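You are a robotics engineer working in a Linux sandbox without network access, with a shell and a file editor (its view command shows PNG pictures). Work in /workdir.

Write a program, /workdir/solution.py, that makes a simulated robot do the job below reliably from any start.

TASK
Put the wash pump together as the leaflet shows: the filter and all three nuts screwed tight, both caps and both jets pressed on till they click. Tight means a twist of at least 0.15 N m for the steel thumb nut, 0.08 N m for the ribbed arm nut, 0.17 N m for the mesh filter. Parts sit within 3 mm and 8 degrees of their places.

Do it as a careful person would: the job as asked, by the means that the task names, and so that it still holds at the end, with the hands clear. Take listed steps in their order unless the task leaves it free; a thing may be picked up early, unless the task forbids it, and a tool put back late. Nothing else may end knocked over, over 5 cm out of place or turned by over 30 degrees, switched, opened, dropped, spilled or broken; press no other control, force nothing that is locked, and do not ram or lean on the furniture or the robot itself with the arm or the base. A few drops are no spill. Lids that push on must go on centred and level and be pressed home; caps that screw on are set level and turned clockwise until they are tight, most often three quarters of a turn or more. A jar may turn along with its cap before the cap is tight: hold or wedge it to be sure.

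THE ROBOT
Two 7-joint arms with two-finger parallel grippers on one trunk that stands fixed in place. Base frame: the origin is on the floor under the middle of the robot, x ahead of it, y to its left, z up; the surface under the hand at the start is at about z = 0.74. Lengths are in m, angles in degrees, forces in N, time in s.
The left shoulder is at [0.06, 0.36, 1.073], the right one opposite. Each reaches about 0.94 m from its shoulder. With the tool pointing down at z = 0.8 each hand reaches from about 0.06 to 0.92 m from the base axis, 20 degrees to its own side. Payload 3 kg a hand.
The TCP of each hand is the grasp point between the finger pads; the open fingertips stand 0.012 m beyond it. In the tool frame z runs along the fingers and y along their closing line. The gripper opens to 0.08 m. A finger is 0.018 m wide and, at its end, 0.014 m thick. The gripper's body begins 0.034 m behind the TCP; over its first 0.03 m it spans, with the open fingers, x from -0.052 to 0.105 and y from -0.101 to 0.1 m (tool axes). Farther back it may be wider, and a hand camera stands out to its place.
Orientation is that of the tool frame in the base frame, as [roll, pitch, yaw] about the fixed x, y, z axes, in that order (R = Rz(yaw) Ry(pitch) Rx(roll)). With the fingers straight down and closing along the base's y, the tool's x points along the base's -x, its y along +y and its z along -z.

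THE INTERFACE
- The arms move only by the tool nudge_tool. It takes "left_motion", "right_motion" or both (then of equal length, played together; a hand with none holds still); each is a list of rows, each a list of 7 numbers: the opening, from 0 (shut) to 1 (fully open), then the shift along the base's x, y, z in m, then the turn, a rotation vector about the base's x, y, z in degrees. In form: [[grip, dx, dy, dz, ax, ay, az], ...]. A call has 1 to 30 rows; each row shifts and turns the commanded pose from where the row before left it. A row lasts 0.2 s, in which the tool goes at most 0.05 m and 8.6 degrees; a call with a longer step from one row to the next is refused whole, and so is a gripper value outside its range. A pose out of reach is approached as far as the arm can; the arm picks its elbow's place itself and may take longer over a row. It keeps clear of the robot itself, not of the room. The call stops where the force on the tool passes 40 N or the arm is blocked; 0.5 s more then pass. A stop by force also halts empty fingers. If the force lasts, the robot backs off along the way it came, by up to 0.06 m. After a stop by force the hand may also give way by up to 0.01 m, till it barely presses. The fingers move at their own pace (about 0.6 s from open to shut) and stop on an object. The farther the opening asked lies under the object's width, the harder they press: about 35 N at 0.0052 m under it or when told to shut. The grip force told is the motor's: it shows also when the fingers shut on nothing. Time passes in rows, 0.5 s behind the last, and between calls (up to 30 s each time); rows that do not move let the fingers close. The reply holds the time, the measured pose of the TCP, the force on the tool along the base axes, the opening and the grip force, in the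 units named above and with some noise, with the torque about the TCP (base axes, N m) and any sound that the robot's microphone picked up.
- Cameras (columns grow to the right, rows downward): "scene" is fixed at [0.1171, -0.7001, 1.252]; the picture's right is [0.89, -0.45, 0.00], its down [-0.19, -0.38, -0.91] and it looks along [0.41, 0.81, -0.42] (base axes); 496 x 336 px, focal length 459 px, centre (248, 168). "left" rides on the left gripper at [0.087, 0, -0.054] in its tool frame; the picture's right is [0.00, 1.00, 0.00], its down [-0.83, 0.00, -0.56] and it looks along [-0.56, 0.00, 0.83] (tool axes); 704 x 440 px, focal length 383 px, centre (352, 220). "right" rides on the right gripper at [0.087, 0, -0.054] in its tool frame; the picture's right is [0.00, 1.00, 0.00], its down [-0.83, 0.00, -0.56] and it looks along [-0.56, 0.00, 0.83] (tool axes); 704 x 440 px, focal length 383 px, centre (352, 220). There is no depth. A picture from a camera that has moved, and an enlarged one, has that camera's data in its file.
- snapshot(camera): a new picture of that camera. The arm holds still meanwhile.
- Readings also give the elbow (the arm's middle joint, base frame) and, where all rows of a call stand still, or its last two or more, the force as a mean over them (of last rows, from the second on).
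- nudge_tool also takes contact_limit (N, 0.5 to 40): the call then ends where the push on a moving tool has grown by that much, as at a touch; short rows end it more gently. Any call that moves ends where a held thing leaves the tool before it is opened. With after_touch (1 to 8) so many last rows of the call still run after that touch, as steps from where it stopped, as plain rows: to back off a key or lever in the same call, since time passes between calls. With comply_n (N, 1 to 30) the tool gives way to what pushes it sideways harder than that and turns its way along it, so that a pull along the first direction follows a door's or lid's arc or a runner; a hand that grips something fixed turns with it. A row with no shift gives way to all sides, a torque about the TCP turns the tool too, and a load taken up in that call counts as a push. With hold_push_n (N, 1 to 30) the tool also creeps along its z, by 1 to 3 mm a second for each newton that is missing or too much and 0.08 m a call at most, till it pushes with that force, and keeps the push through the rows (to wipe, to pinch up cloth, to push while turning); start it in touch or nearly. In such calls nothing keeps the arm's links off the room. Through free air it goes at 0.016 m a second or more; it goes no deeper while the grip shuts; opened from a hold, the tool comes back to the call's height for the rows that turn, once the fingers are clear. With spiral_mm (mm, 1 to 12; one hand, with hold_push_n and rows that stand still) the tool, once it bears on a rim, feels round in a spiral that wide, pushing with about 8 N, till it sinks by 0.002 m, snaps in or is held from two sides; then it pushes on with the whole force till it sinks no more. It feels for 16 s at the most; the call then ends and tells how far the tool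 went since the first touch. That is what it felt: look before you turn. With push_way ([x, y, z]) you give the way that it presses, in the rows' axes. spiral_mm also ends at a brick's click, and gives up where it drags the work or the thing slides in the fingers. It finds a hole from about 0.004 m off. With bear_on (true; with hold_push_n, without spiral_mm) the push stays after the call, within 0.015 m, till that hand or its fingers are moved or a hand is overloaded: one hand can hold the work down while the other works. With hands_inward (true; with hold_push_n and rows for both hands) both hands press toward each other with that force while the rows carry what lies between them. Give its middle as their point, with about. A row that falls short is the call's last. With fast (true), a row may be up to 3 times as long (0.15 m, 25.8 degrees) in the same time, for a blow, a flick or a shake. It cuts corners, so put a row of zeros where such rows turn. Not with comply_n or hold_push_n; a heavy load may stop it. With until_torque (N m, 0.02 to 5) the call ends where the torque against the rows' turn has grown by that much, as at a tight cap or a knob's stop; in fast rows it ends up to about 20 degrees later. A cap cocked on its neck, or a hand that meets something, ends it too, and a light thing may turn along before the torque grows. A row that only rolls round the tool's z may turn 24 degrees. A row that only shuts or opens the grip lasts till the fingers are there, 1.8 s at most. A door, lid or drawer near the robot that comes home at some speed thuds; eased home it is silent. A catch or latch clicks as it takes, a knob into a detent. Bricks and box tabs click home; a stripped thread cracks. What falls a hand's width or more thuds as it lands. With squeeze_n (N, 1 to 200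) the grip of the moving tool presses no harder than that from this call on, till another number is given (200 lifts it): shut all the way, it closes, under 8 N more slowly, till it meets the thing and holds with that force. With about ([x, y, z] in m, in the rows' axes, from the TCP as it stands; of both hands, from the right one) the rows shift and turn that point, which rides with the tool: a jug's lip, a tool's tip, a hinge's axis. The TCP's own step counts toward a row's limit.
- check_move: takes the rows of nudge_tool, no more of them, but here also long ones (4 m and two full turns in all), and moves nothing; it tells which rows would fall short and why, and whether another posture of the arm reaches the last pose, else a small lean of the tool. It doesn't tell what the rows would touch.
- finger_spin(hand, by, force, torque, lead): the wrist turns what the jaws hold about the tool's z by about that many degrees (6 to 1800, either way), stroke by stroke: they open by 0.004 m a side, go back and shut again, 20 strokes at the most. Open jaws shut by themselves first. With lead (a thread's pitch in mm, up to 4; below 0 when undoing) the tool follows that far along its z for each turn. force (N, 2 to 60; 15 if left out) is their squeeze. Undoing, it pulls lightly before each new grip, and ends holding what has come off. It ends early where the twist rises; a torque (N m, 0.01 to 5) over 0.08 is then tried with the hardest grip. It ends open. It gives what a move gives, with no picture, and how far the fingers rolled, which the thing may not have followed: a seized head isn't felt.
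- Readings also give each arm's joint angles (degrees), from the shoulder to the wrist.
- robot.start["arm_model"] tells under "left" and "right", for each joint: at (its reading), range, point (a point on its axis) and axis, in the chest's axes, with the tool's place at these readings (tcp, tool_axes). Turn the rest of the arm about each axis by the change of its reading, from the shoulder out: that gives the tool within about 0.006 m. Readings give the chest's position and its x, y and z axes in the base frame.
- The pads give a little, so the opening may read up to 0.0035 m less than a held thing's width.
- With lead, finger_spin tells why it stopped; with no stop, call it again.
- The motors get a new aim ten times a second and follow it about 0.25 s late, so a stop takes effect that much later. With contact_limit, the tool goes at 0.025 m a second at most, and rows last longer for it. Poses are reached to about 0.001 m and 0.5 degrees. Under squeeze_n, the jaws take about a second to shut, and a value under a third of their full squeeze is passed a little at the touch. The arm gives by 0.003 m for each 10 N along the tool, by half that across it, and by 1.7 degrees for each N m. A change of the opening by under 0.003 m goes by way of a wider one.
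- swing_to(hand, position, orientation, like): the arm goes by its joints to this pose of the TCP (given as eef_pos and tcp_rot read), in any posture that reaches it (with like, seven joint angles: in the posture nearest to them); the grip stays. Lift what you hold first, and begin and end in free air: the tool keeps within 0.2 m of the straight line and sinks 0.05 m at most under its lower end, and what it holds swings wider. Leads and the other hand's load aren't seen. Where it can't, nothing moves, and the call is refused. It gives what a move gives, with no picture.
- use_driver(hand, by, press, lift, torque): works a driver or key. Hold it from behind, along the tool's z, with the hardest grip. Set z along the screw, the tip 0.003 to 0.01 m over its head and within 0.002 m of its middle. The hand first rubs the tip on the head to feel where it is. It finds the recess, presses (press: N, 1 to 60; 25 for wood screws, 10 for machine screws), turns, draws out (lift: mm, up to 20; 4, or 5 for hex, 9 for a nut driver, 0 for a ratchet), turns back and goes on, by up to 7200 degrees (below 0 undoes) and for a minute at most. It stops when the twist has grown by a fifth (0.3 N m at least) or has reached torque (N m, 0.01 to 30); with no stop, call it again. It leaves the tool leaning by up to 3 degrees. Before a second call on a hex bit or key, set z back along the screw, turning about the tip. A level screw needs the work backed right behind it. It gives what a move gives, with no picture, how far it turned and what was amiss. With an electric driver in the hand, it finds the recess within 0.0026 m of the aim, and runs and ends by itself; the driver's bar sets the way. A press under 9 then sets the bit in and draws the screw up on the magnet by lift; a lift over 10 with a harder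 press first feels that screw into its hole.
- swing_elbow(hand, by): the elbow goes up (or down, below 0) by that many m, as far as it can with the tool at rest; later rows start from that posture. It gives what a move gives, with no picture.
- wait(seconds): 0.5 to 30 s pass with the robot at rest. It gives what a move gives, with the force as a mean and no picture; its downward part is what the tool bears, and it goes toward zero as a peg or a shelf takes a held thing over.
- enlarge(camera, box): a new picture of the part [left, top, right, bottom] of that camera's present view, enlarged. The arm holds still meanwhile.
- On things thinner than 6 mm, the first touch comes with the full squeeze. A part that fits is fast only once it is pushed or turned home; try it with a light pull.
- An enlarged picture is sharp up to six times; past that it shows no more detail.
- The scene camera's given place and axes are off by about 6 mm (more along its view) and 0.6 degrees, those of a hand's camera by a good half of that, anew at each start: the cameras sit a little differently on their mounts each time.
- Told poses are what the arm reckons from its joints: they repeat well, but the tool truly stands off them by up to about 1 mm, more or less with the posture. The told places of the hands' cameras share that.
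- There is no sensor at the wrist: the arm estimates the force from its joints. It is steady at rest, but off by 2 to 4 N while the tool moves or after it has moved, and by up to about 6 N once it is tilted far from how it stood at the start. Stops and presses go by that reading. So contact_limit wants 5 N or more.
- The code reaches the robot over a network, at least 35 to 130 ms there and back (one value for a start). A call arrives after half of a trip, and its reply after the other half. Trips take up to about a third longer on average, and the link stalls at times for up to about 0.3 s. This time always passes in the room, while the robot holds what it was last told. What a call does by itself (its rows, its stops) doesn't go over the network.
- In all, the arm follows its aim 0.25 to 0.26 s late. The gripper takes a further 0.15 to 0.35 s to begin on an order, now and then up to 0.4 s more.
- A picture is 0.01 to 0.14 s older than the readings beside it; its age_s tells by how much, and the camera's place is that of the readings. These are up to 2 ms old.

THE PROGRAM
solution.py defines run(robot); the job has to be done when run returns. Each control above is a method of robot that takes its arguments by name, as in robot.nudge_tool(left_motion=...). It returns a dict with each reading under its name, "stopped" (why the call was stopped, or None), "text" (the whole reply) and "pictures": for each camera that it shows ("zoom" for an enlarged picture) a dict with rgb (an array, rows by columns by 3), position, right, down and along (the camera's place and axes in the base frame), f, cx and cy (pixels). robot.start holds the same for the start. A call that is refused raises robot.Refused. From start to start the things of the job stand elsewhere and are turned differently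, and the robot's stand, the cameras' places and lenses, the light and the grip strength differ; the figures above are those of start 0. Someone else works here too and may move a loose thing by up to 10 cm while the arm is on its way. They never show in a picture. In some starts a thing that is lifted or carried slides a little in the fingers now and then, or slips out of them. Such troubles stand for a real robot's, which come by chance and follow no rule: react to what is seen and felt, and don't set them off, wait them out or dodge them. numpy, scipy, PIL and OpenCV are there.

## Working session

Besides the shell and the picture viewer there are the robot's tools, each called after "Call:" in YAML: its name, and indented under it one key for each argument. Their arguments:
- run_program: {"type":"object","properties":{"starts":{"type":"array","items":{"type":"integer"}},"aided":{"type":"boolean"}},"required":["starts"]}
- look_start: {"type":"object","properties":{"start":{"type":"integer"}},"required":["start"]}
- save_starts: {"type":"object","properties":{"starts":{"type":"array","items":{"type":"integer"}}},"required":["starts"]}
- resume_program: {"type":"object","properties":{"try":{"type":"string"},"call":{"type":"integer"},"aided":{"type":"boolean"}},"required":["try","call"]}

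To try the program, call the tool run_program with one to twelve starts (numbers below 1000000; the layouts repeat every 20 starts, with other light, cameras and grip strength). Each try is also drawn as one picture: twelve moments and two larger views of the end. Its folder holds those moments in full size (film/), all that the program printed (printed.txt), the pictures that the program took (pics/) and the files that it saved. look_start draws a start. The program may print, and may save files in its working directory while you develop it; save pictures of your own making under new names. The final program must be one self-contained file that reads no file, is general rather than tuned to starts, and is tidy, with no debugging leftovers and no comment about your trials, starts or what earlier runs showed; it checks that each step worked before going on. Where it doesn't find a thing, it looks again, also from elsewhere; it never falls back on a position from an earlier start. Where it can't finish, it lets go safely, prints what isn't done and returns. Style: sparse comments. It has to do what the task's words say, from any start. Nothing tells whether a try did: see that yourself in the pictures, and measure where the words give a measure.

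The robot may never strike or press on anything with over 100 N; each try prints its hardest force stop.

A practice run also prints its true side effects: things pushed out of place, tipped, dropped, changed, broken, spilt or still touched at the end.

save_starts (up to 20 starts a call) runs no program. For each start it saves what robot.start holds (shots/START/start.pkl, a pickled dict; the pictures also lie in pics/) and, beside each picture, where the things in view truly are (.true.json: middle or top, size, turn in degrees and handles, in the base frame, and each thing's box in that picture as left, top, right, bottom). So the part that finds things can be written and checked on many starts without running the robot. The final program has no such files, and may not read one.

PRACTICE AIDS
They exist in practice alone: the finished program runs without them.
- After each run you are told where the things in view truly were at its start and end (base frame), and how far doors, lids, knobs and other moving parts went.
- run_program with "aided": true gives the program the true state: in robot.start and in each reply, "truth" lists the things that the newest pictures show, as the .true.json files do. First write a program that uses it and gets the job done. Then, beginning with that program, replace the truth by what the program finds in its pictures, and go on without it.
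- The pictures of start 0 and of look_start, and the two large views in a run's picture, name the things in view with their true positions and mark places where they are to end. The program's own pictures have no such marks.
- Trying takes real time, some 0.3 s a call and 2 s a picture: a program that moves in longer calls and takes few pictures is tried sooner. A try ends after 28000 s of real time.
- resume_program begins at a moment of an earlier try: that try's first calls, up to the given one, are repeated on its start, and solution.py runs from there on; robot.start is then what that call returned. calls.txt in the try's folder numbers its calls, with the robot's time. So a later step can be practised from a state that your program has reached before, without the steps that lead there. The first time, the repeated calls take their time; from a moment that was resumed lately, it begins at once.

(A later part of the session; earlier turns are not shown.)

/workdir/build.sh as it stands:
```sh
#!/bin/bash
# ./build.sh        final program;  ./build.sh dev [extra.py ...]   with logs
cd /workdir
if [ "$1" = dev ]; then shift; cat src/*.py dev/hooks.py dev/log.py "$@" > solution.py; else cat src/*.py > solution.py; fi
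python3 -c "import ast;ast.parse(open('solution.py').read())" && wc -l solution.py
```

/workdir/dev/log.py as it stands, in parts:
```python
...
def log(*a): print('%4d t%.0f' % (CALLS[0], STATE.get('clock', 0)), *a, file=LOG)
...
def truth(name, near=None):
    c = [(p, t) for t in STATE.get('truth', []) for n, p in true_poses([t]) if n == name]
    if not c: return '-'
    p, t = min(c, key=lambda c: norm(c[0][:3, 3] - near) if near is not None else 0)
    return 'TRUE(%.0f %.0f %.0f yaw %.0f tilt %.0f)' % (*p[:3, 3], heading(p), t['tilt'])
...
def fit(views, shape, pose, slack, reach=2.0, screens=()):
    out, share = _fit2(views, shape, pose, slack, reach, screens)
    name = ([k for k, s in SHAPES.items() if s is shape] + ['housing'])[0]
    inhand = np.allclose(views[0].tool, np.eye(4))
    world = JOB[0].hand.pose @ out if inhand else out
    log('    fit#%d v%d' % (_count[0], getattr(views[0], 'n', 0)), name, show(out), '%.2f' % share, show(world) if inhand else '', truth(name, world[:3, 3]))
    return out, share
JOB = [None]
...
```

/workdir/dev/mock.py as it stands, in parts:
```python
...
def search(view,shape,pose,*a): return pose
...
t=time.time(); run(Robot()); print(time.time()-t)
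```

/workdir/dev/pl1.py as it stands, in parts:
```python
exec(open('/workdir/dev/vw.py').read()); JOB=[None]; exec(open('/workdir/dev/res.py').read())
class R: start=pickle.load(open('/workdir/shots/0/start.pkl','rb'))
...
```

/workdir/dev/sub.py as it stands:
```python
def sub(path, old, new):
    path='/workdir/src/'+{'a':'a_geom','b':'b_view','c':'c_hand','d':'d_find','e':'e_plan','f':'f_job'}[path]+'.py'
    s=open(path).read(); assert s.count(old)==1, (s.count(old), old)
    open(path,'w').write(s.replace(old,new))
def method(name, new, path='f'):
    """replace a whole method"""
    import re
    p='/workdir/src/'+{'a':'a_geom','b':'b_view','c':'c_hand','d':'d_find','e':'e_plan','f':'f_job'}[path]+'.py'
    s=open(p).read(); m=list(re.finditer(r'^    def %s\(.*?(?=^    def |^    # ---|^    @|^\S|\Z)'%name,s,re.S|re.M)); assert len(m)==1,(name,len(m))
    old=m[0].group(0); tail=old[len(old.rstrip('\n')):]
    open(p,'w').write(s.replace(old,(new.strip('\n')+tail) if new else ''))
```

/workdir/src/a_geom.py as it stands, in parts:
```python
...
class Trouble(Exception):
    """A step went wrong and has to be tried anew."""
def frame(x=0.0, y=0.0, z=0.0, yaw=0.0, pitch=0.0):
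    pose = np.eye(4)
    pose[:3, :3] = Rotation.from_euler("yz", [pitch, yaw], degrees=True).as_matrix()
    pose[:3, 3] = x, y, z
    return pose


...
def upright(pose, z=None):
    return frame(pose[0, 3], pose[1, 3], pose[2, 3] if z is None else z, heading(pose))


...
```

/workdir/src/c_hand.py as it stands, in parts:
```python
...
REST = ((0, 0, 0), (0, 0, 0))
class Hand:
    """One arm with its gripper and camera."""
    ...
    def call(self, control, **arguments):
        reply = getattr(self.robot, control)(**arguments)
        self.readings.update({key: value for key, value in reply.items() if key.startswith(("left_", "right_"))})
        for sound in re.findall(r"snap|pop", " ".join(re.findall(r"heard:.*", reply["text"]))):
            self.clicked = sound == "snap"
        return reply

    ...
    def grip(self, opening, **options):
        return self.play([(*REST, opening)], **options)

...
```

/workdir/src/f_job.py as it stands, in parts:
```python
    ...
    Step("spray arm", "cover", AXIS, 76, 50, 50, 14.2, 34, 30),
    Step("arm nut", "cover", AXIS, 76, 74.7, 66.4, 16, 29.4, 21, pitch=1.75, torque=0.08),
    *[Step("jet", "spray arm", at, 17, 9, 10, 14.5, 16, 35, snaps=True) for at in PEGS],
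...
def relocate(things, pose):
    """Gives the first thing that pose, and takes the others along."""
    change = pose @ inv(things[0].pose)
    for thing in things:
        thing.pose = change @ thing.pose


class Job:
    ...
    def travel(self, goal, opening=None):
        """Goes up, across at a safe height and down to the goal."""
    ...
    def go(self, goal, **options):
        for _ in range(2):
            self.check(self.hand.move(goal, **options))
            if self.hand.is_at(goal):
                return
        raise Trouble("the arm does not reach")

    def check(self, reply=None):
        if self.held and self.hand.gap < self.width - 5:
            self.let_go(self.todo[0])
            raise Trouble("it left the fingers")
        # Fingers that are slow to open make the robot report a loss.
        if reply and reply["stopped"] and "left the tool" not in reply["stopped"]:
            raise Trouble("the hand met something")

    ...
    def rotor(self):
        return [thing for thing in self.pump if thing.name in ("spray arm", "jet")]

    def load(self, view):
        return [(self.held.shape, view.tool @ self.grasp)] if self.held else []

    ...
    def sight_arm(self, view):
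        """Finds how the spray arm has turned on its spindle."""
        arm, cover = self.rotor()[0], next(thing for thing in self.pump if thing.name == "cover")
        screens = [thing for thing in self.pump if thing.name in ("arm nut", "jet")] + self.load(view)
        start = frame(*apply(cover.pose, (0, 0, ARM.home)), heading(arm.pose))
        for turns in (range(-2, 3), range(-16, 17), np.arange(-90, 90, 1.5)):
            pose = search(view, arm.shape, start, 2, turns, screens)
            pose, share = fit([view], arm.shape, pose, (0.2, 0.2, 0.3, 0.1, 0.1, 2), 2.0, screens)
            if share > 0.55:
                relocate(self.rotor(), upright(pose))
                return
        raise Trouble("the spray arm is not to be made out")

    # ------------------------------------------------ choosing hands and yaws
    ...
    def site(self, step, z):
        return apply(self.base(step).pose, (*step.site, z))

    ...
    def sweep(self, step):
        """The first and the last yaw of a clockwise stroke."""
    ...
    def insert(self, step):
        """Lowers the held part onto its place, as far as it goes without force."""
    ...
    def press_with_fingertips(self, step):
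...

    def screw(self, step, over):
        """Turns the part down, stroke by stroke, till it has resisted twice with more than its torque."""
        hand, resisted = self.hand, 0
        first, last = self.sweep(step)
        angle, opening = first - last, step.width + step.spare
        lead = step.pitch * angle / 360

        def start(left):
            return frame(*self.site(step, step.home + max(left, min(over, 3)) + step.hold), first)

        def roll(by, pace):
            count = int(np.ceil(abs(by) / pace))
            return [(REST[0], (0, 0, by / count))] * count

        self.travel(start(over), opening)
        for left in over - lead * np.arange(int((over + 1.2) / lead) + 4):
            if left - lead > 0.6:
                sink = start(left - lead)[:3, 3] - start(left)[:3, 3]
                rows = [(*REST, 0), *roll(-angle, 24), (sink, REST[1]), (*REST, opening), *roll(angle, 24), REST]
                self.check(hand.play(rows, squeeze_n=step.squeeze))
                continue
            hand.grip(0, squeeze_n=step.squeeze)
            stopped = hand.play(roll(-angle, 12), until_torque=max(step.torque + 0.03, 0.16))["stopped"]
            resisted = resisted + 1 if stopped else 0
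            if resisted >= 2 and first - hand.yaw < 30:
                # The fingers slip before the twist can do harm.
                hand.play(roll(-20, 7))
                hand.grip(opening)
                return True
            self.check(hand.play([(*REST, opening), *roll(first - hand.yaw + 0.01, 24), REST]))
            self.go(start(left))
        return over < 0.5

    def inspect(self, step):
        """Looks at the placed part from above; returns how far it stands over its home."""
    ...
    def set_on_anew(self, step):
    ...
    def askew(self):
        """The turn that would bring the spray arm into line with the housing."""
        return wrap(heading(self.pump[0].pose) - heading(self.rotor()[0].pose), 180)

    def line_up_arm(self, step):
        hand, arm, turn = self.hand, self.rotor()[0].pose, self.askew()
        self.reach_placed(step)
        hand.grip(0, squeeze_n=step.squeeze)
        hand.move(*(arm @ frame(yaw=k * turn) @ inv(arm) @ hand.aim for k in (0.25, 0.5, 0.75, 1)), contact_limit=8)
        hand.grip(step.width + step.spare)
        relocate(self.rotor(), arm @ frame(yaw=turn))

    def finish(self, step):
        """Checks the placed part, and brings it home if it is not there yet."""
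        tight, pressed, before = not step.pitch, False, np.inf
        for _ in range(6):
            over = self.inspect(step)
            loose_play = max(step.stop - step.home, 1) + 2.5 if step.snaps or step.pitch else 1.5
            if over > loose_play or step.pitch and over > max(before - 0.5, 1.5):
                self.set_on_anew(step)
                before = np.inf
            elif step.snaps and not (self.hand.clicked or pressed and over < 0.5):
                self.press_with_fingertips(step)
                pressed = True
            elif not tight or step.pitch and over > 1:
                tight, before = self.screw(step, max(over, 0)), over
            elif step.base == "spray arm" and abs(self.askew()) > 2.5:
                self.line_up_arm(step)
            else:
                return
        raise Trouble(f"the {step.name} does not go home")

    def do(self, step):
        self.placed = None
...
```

```bash
cd /workdir && cat > dev/ov.py <<'E'
import re,glob,sys,numpy as np
D={}
for f in sorted(sum([glob.glob('/workdir/runs/%s*/log.txt'%a) for a in sys.argv[1:]],[])):
    for l in open(f):
        m=re.search(r' ok   ([a-z ]+) [lr] over',l)
        if m: D.setdefault(m[1],[]).append((last,f.split('/')[-2][-4:]))
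        m=re.search(r'  over (\S+)',l)
        if m: last=float(m[1])
for k,v in D.items():
    a=np.array([x for x,_ in v]); print('%-13s n%d mean %.2f sd %.2f'%(k,len(a),a.mean(),a.std()),'low',sorted(v)[:2],'high',sorted(v)[-4:])
E
python3 dev/ov.py 035 036 037; n=$(grep -n "screw thumb" runs/037_start1008/log.txt | head -1 | cut -d: -f1); awk -v n=$n 'NR>=n-16 && NR<=n+60' runs/037_start1008/log.txt | grep -v "fit#\|nudge 1 {'squ" | cut -c1-165 | awk 'NR<14 || NR%4==0 || /until|over/'
```

```text
seal          n28 mean -0.05 sd 0.16 low [(-0.29, 't146'), (-0.26, '1009')] high [(0.14, '1008'), (0.15, '1001'), (0.26, 't145'), (0.28, '1005')]
impeller      n28 mean 0.29 sd 0.16 low [(-0.0, '1003'), (0.02, '1000')] high [(0.51, '1007'), (0.54, '1005'), (0.54, 't155'), (0.56, 't142')]
impeller cap  n28 mean 0.12 sd 0.15 low [(-0.19, 't145'), (-0.13, 't141')] high [(0.26, 't142'), (0.28, '1007'), (0.37, '1006'), (0.42, 't159')]
cover         n28 mean -0.35 sd 0.32 low [(-1.24, 't140'), (-1.0, '1002')] high [(0.03, 't136'), (0.06, '1011'), (0.14, 't144'), (0.17, 't158')]
thumb nut     n56 mean -0.13 sd 0.35 low [(-0.62, '1002'), (-0.6, '1009')] high [(0.43, 't158'), (0.48, '1009'), (0.49, 't143'), (0.52, 't139')]
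valve         n28 mean -0.16 sd 0.23 low [(-0.72, 't145'), (-0.58, 't146')] high [(0.16, 't140'), (0.19, '1008'), (0.21, '1009'), (0.21, 't137')]
valve cap     n28 mean -0.36 sd 0.27 low [(-1.12, 't144'), (-0.86, '1007')] high [(-0.06, 't145'), (-0.06, 't158'), (0.02, '1009'), (0.04, 't155')]
filter        n28 mean 0.32 sd 0.18 low [(-0.09, 't140'), (-0.09, 't142')] high [(0.51, '1011'), (0.54, '1005'), (0.6, '1004'), (0.72, '1008')]
strainer      n28 mean 0.07 sd 0.25 low [(-0.48, '1006'), (-0.42, 't146')] high [(0.39, '1009'), (0.39, 't139'), (0.52, '1002'), (0.56, 't155')]
thrust ring   n28 mean -0.13 sd 0.21 low [(-0.7, '1008'), (-0.48, 't138')] high [(0.11, 't158'), (0.12, 't146'), (0.18, '1006'), (0.21, '1001')]
spray arm     n28 mean 0.32 sd 0.25 low [(-0.24, 't148'), (-0.12, 't138')] high [(0.66, '1002'), (0.75, '1004'), (0.75, 't142'), (0.83, 't144')]
arm nut       n28 mean -0.19 sd 0.38 low [(-1.26, '1002'), (-0.86, '1007')] high [(0.11, '1005'), (0.23, 't146'), (0.28, '1006'), (0.76, '1004')]
jet           n56 mean -0.33 sd 0.33 low [(-1.47, '1007'), (-0.86, 't138')] high [(0.1, '1004'), (0.12, 't145'), (0.18, '1009'), (0.62, 't148')]
 150 t188     r nudge 6 {'contact_limit': 6} (600.20 -17.30 805.80 | 0.10 0.20 -142.6) gap 23.0/33 [0.4, -0.9, 0.8] [0.11, -0.05, -0.07] stopped in row 5 (right hand
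 151 t195     r nudge 3 {'hold_push_n': 8, 'spiral_mm': 2} (598.10 -19.00 799.80 | 0.24 -0.32 -143.1) gap 23.0/33 [-0.4, -0.2, 0.4] [0.03, -0.24, -0.08] stopped in r
 152 t195     r nudge 1 {'contact_limit': 6} (598.10 -19.00 799.80 | 0.24 -0.32 -143.1) gap 23.0/33 [-0.8, -0.3, 0.5] [0.05, -0.22, -0.12]  
 152 t195   depth 39.4
 153 t199     r nudge 13  (598.20 -19.00 799.60 | -0.02 0.22 157.4) gap 23.0/34 [-2.5, 0.7, 1.5] [0.14, 0.04, -0.08]  
 154 t200     r nudge 1  (599.30 -19.30 799.70 | -0.02 0.22 157.4) gap 30.0/0 [-0.2, -0.1, 1.1] [-0.04, -0.09, 0.04]  
 154 t200 inspect thumb nut
 155 t201     r nudge 2  (599.00 -19.50 842.90 | -0.02 0.22 157.4) gap 30.0/0 [0.6, 0.4, 0.4] [0.03, 0.04, -0.18]  
 156 t202     r nudge 2  (599.70 -17.80 841.80 | -0.02 0.22 157.4) gap 30.0/0 [0.4, -0.1, 0.8] [0.15, -0.11, -0.01]  
 158 t202   over 6.08
 158 t202 screw thumb nut 
 159 t205     r nudge 10  (598.10 -18.90 833.60 | 0.15 -0.14 -132.5) gap 30.0/0 [0.5, -0.7, 0.8] [0.07, -0.05, 0.01]  
 160 t207     r nudge 1 {'contact_limit': 15} (597.80 -18.30 799.80 | 0.22 -0.20 -132.6) gap 30.0/0 [0.9, -1.2, 0.7] [0.06, -0.07, 0.0]  
 163 t219     r nudge 12 {'squeeze_n': 35} (598.20 -18.60 800.20 | 0.30 -0.27 -132.4) gap 30.0/0 [-0.3, -0.5, 0.2] [0.2, -0.31, -0.16]  
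 167 t234     r nudge 12 {'squeeze_n': 35} (598.10 -19.10 798.90 | 0.43 -0.12 -132.3) gap 29.5/0 [0.0, -0.6, 1.1] [0.12, -0.08, -0.21]  
 171 t250     r nudge 12 {'squeeze_n': 35} (597.80 -19.00 798.30 | 0.37 -0.34 -132.4) gap 30.0/0 [1.2, -0.1, 1.4] [-0.03, 0.0, 0.02]  
 175 t265     r nudge 12 {'squeeze_n': 35} (597.90 -18.80 797.30 | 0.50 -0.05 -132.4) gap 30.0/0 [0.2, -0.5, 1.0] [0.08, -0.02, 0.06]  
 179 t281     r nudge 12 {'squeeze_n': 35} (597.80 -19.40 796.90 | 0.29 -0.13 -132.3) gap 29.5/0 [0.0, -0.7, 1.8] [0.19, -0.14, 0.01]  
 183 t296     r nudge 12 {'squeeze_n': 35} (598.40 -19.00 797.60 | 0.30 -0.27 -132.3) gap 29.7/0 [0.1, -0.2, 0.1] [0.21, 0.04, 0.04]  
 186 t303     r nudge 7 {'until_torque': 0.18} (598.20 -18.70 797.30 | 0.20 -0.25 147.4) gap 22.7/33 [1.3, -0.3, -0.3] [0.15, 0.06, -0.08]  
 188 t306     r nudge 2  (598.10 -18.60 797.10 | 0.06 0.22 -132.5) gap 29.7/0 [0.3, -0.5, 0.9] [-0.06, -0.09, -0.01]  
 190 t310     r nudge 7 {'until_torque': 0.18} (598.20 -18.70 796.90 | 0.28 0.06 147.2) gap 22.7/33 [0.8, -0.8, 0.8] [0.18, -0.01, -0.03]  
 194 t316     r nudge 7 {'until_torque': 0.18} (598.40 -18.70 796.80 | -0.00 -0.00 -165.6) gap 23.0/32 [0.3, 0.2, 1.0] [0.12, -0.01, -0.14] stopped in row 4 (right h
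 198 t321     r nudge 7 {'until_torque': 0.18} (598.80 -18.50 797.10 | 0.04 -0.09 -153.3) gap 22.7/30 [0.2, -1.3, 2.4] [0.3, -0.07, -0.11] stopped in row 3 (right ha
 199 t322     r nudge 3  (598.90 -18.70 797.10 | 0.00 0.00 -172.8) gap 23.0/32 [1.1, -1.1, 0.4] [0.17, -0.07, 0.11]  
 201 t324     r nudge 2  (598.70 -18.40 842.10 | 0.00 0.00 -173.4) gap 30.0/0 [0.1, -0.5, 0.4] [0.07, -0.05, -0.15]  
 204 t325   over 1.91
 205 t328     r nudge 6  (598.40 -19.10 834.00 | -0.06 -0.22 -132.4) gap 30.0/0 [-0.3, -0.5, 0.5] [-0.02, -0.02, 0.09]  
 209 t341     r nudge 12 {'squeeze_n': 35} (597.90 -18.50 796.80 | -0.06 -0.22 -132.3) gap 29.5/0 [-1.1, -1.4, 1.5] [0.25, -0.24, -0.09]  
```

```bash
cd /workdir && python3 - <<'E'
import pickle,glob,re
for d in sorted(glob.glob('runs/03[56]*')+glob.glob('runs/029*')):
    fs=sorted(glob.glob(d+'/views/*[0-9].pkl'),key=lambda f:int(re.findall(r'\d+',f)[-1]))
    out={}
    for f in fs[-45:]:
        T=pickle.load(open(f,'rb'))['truth'] or []
        for n in ('ribbed arm nut','steel thumb nut','mesh filter'):
            c=[(t['foot_top_z'][0],t['centre'][2]) for t in T if t['name']==n]
            if c: out[n[:5]]=c
    print(d[-3:],out)
E
grep -A42 "screw arm nut" runs/037_start1000/log.txt | grep "until\|over" | cut -c1-200;  grep -A42 "screw arm nut" runs/037_start1004/log.txt | grep "until\|over" | cut -c1-200
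```

```text
107 {'ribbe': [(0.836, 0.844)], 'steel': [(0.774, 0.783), (0.774, 0.783)], 'mesh ': [(0.75, 0.773)]}
109 {'ribbe': [(0.836, 0.844)], 'steel': [(0.774, 0.783), (0.774, 0.783)], 'mesh ': [(0.75, 0.773)]}
110 {'ribbe': [(0.836, 0.844)], 'steel': [(0.774, 0.783), (0.774, 0.783)], 'mesh ': [(0.75, 0.773)]}
111 {'ribbe': [(0.836, 0.844)], 'steel': [(0.774, 0.783), (0.774, 0.783)], 'mesh ': [(0.75, 0.773)]}
112 {'ribbe': [(0.836, 0.844)], 'steel': [(0.774, 0.783), (0.774, 0.783)], 'mesh ': [(0.75, 0.773)]}
113 {'ribbe': [(0.836, 0.844)], 'steel': [(0.774, 0.783), (0.774, 0.783)], 'mesh ': [(0.75, 0.773)]}
114 {'ribbe': [(0.836, 0.844)], 'steel': [(0.774, 0.783), (0.774, 0.783)], 'mesh ': [(0.75, 0.773)]}
115 {'ribbe': [(0.836, 0.844)], 'steel': [(0.774, 0.783), (0.774, 0.783)], 'mesh ': [(0.75, 0.773)]}
136 {'ribbe': [(0.836, 0.844)], 'steel': [(0.774, 0.783), (0.774, 0.783)], 'mesh ': [(0.75, 0.773)]}
137 {'ribbe': [(0.836, 0.844)], 'steel': [(0.774, 0.783), (0.774, 0.783)], 'mesh ': [(0.75, 0.773)]}
138 {'ribbe': [(0.836, 0.844)], 'steel': [(0.774, 0.783), (0.774, 0.783)], 'mesh ': [(0.75, 0.773)]}
139 {'ribbe': [(0.836, 0.844)], 'steel': [(0.774, 0.783), (0.774, 0.783)], 'mesh ': [(0.75, 0.773)]}
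140 {'ribbe': [(0.836, 0.844)], 'steel': [(0.774, 0.783), (0.774, 0.783)], 'mesh ': [(0.75, 0.773)]}
141 {'ribbe': [(0.836, 0.844)], 'steel': [(0.774, 0.783), (0.774, 0.783)], 'mesh ': [(0.75, 0.773)]}
142 {'ribbe': [(0.836, 0.844)], 'steel': [(0.774, 0.783), (0.774, 0.783)], 'mesh ': [(0.75, 0.773)]}
144 {'ribbe': [(0.836, 0.844)], 'steel': [(0.774, 0.783), (0.774, 0.783)], 'mesh ': [(0.75, 0.773)]}
143 {'ribbe': [(0.836, 0.844)], 'steel': [(0.774, 0.783), (0.774, 0.783)], 'mesh ': [(0.75, 0.773)]}
145 {'ribbe': [(0.836, 0.844)], 'steel': [(0.774, 0.783), (0.774, 0.783)], 'mesh ': [(0.75, 0.773)]}
146 {'ribbe': [(0.836, 0.844)], 'steel': [(0.774, 0.783), (0.774, 0.783)], 'mesh ': [(0.75, 0.773)]}
148 {'ribbe': [(0.836, 0.844)], 'steel': [(0.774, 0.783), (0.774, 0.783)], 'mesh ': [(0.75, 0.773)]}
155 {'ribbe': [(0.836, 0.844)], 'steel': [(0.774, 0.783), (0.774, 0.783)], 'mesh ': [(0.75, 0.773)]}
157 {'ribbe': [(0.836, 0.844)], 'steel': [(0.774, 0.783), (0.774, 0.783)], 'mesh ': [(0.75, 0.773)]}
158 {'ribbe': [(0.836, 0.844)], 'steel': [(0.774, 0.783), (0.774, 0.783)], 'mesh ': [(0.75, 0.773)]}
159 {'ribbe': [(0.836, 0.844)], 'steel': [(0.774, 0.783), (0.774, 0.783)], 'mesh ': [(0.75, 0.773)]}
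 498 t770     r nudge 14 {'until_torque': 0.16} (497.00 87.70 855.80 | 0.08 0.35 110.9) gap 29.3/18 [-2.3, 0.7, 0.9] [0.13, -0.29, 0.08] stopped in row 8 (right hand): the torque grew by the amount as
 502 t776     r nudge 14 {'until_torque': 0.16} (496.60 87.50 855.20 | 0.03 0.20 170.2) gap 29.0/20 [-2.5, -0.9, 1.6] [0.04, -0.19, 0.19] stopped in row 3 (right hand): the torque grew by the amount a
 508 t781   over 0.11
 508 t781 ok   arm nut r over 0.1 call 508 t781 real 1584
 484 t761     l nudge 13 {'until_torque': 0.16} (513.00 19.10 856.70 | -0.20 -0.01 2.9) gap 29.0/18 [2.4, 0.1, 0.8] [-0.01, 0.16, 0.11] stopped in row 2 (left hand): the torque grew by the amount aske
 488 t767     l nudge 13 {'until_torque': 0.16} (512.60 19.00 856.50 | -0.20 -0.09 -2.5) gap 29.3/19 [1.8, 1.4, 0.2] [-0.05, 0.07, 0.08] stopped in row 3 (left hand): the torque grew by the amount ask
 494 t771   over 0.76
 494 t771 ok   arm nut l over 0.8 call 494 t771 real 1501
```

```bash
cd /workdir; cat > dev/ins.py <<'E'
import re,glob,sys
for f in sorted(sum([glob.glob('/workdir/runs/%s*/log.txt'%a) for a in sys.argv[1:]],[])):
    out=[];cur=None
    for l in open(f):
        m=re.search(r' insert ([a-z ]+)',l)
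        if m and '!' not in l: cur=m[1].strip(); ev=[]
        if cur and "'contact_limit': 6" in l:
            p=re.search(r'\((\S+) (\S+) (\S+) \|',l); ev.append(('c',*map(float,p.groups())))
        if cur and 'spiral' in l: ev.append(('S',0,0,0))
        if cur and 'draw_off' in l: ev.append(('D',0,0,0))
        if cur and '  depth' in l:
            k=''.join(e[0] for e in ev)
            if k!='c':
                c=[e for e in ev if e[0]=='c']; out.append('%s %s d(%.1f,%.1f) z+%.1f'%(cur,k.replace('c',''),c[-1][1]-c[0][1],c[-1][2]-c[0][2],c[0][3]-c[-1][3]))
            cur=None
    print(f.split('/')[-2][-3:],' | '.join(out))
E
python3 dev/ins.py 037 036 035
```

```text
136 impeller D d(-0.3,-0.2) z+18.0 | thumb nut S d(-2.2,-1.5) z+6.2 | jet D d(0.1,0.3) z+2.3
137 filter S d(0.1,1.0) z+17.5
138 impeller D d(-1.5,-0.2) z+24.3 | valve D d(-0.5,-0.1) z+21.6
139 
140 impeller DS d(-0.6,-0.9) z+17.8 | impeller cap D d(-0.3,-0.2) z+3.5 | thumb nut S d(-0.2,-0.2) z+7.2 | valve D d(-0.2,-1.0) z+22.3 | valve cap DS d(-0.5,0.4) z+6.1
141 impeller D d(-0.1,-0.1) z+18.0
142 impeller DS d(-0.6,-0.7) z+24.9 | thumb nut S d(-1.4,-1.0) z+7.1 | valve cap D d(0.0,-0.1) z+4.7 | strainer D d(-0.3,-0.4) z+16.9
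144 
143 thumb nut S d(-0.7,0.8) z+7.3
145 thumb nut S d(-0.8,-0.2) z+7.7
146 impeller cap D d(-0.7,-0.1) z+3.8
148 impeller D d(0.0,-0.1) z+17.9 | impeller cap D d(-0.8,-0.2) z+4.0 | valve cap DS d(0.1,-0.2) z+4.6
155 
157 
158 impeller cap DS d(0.0,-0.3) z+4.1 | thumb nut S d(-0.8,0.9) z+6.6
159 thumb nut S d(-0.2,-0.5) z+7.6 | thumb nut S d(-1.4,-0.8) z+6.6 | arm nut SD d(-0.5,0.0) z+-0.3
000 impeller cap D d(0.1,-0.1) z+3.1
001 impeller DS d(-1.3,0.0) z+24.9 | impeller cap D d(-0.5,-0.3) z+2.9 | thumb nut S d(-0.5,-0.4) z+6.3
002 impeller DS d(-0.5,-0.3) z+18.3 | valve cap D d(-0.8,0.3) z+3.5
003 valve cap D d(-0.4,-0.2) z+3.8
004 
005 strainer D d(-0.2,0.7) z+18.2
006 thumb nut S d(-0.7,0.5) z+7.0
007 
008 thumb nut S d(-2.1,-1.7) z+6.0 | valve D d(-0.6,0.0) z+21.7 | valve cap DS d(0.1,-0.4) z+6.3
009 thumb nut S d(-0.6,0.4) z+6.6 | strainer D d(-0.6,0.6) z+-0.1 | spray arm D d(0.2,-0.1) z+7.3 | arm nut S d(-0.2,0.0) z+0.2
010 impeller DS d(0.0,-0.3) z+18.4 | thumb nut S d(0.0,-1.0) z+6.4 | thumb nut S d(-1.1,-0.4) z+6.7
011 valve cap D d(-0.8,-0.4) z+4.4
```

```bash
cd /workdir && export OPENBLAS_NUM_THREADS=1 && python3 - <<'E'
import sys; sys.path.insert(0,'/workdir/dev')
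from sub import *
method('screw','''
    def screw(self, step, over):
        """Turns the part down with strokes to spare, as the wrist's torque reading is too noisy to stop by; the
        fingers slip before the twist can do harm. Tells whether the part then resists with more than its torque."""
        hand, resisted = self.hand, 0
        first, last = self.sweep(step)
        way, opening = 1.1 * over + 1.3, step.width + step.spare
        strokes = int(np.ceil(360 * way / step.pitch / (first - last)))
        angle = 360 * way / step.pitch / strokes

        def start(left):
            return frame(*self.site(step, step.home + max(left, min(over, 3)) + step.hold), first)

        def roll(by, pace):
            count = int(abs(by) / pace) + 1
            return [(REST[0], (0, 0, by / count))] * count

        self.travel(start(over), opening)
        for left in over - way * np.arange(strokes) / strokes:
            sink = start(left - way / strokes)[:3, 3] - start(left)[:3, 3]
            rows = [(*REST, 0), *roll(-angle, 24), (sink, REST[1]), (*REST, opening), *roll(angle, 24), REST]
            self.check(hand.play(rows, squeeze_n=step.squeeze))
        for _ in range(3):
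            self.go(start(0))
            hand.grip(0, squeeze_n=step.squeeze)
            resisted += bool(hand.play(roll(-54, 12), until_torque=max(step.torque + 0.02, 0.13))["stopped"])
            hand.grip(opening)
            if resisted == 2:
                return True
        return False
''')
method('finish','''
    def finish(self, step):
        """Checks the placed part, and brings it home if it is not there yet."""
        rounds, resisted, pressed, before = 0, False, False, np.inf
        for _ in range(7):
            over = self.inspect(step)
            loose_play = max(step.stop - step.home, 1) + 2.5 if step.snaps or step.pitch else 1.5
            if over > loose_play or step.pitch and over > max(before - 0.5, 1.5):
                self.set_on_anew(step)
                rounds, resisted, before = 0, False, np.inf
            elif step.snaps and not (self.hand.clicked or pressed and over < 0.5):
                self.press_with_fingertips(step)
                pressed = True
            elif step.pitch and not (resisted and over < 0.6 or rounds > 1 and over < 1):
                rounds, resisted, before = rounds + 1, self.screw(step, max(over, 0)), over
            elif step.base == "spray arm" and abs(self.askew()) > 2.5:
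                self.line_up_arm(step)
            else:
                return
        raise Trouble(f"the {step.name} does not go home")
''')
sub('f','''        for turns in (range(-2, 3), range(-16, 17), np.arange(-90, 90, 1.5)):
            pose = search(view, arm.shape, start, 2, turns, screens)
            pose, share = fit([view], arm.shape, pose, (0.2, 0.2, 0.3, 0.1, 0.1, 2), 2.0, screens)
            if share > 0.55:
                relocate(self.rotor(), upright(pose))
                return
        raise Trouble("the spray arm is not to be made out")
''','''        best = None, 0.0
        for turns in (range(-2, 3), range(-16, 17), np.arange(-90, 90, 1.5)):
            if best[1] < 0.55:
                pose = search(view, arm.shape, start, 2, turns, screens)
                match = fit([view], arm.shape, pose, (0.2, 0.2, 0.3, 0.1, 0.1, 2), 2.0, screens)
                best = max(best, match, key=lambda match: match[1])
        if best[1] < 0.42:
            raise Trouble("the spray arm is not to be made out")
        relocate(self.rotor(), upright(best[0]))
''')
sub('f','pitch=1.75, torque=0.08','pitch=1.65, torque=0.08')
E
cat > dev/z1.py <<'E'

# aided: log the screw's true yaw after each of the last strokes
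_play = Hand.play
def play(h, rows, **k):
    r = _play(h, rows, **k)
    s = JOB[0]
    if s and s.todo and s.placed and s.todo[0].pitch and ('squeeze_n' in k and len(rows) > 3 or 'until_torque' in k):
        STATE['stroke'] = STATE.get('stroke', 0) + 1
        ang = -sum(t[2] for _, t, *o in rows if t[2] < 0)
        STATE['rolled'] = STATE.get('rolled', 0) + ang
        if STATE['rolled'] > {'thumb nut': 1850, 'arm nut': 1300, 'filter': 0}[s.todo[0].name]:
            h.call('snapshot', camera=h.name)
            log('  STROKE', s.todo[0].name, 'T' if 'until_torque' in k else 'P', round(ang), round(STATE['rolled']), truth(s.todo[0].name, s.placed.place), truth('housing'))
    return r
Hand.play = play
_fin = Job.finish
def finish(s, step):
    STATE['rolled'] = 0
    return _fin(s, step)
Job.finish = finish
E
./build.sh dev dev/z1.py && python3 dev/mock.py 22 | tail -3; grep -c STROKE /tmp/mock/log.txt; grep -h "spray arm (" runs/037*/log.txt | awk '{print $(NF-1)}' | sort -n | head -12 | tr '\n' ' '
```

```text
1758 solution.py
The pump is put together.
5.180023670196533
4
0.00 0.00 0.00 0.00 0.00 0.00 0.00 0.00 0.00 0.00 0.00 0.00 
```

```bash
cd /workdir && python3 - <<'E'
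import re,glob
from collections import defaultdict
for f in sorted(glob.glob('runs/0[23]*/log.txt')):
    V=defaultdict(list); on=False
    for l in open(f):
        if 'ok   spray arm' in l: on=True
        m=re.search(r'fit#\d+ (v\d+) spray arm \(.* (\S+)\) (\d\.\d\d) ',l[:95])
        if m and on: V[m[1]].append((float(m[2]),float(m[3])))
    o=[v for v in V.values() if len(v)>1]
    if o: print(f.split('/')[1],o)
E
```

```text
029_start115 [[(74.5, 0.23), (79.3, 0.89)]]
037_start1010 [[(102.2, 0.51), (102.2, 0.51), (101.3, 0.54)]]
```

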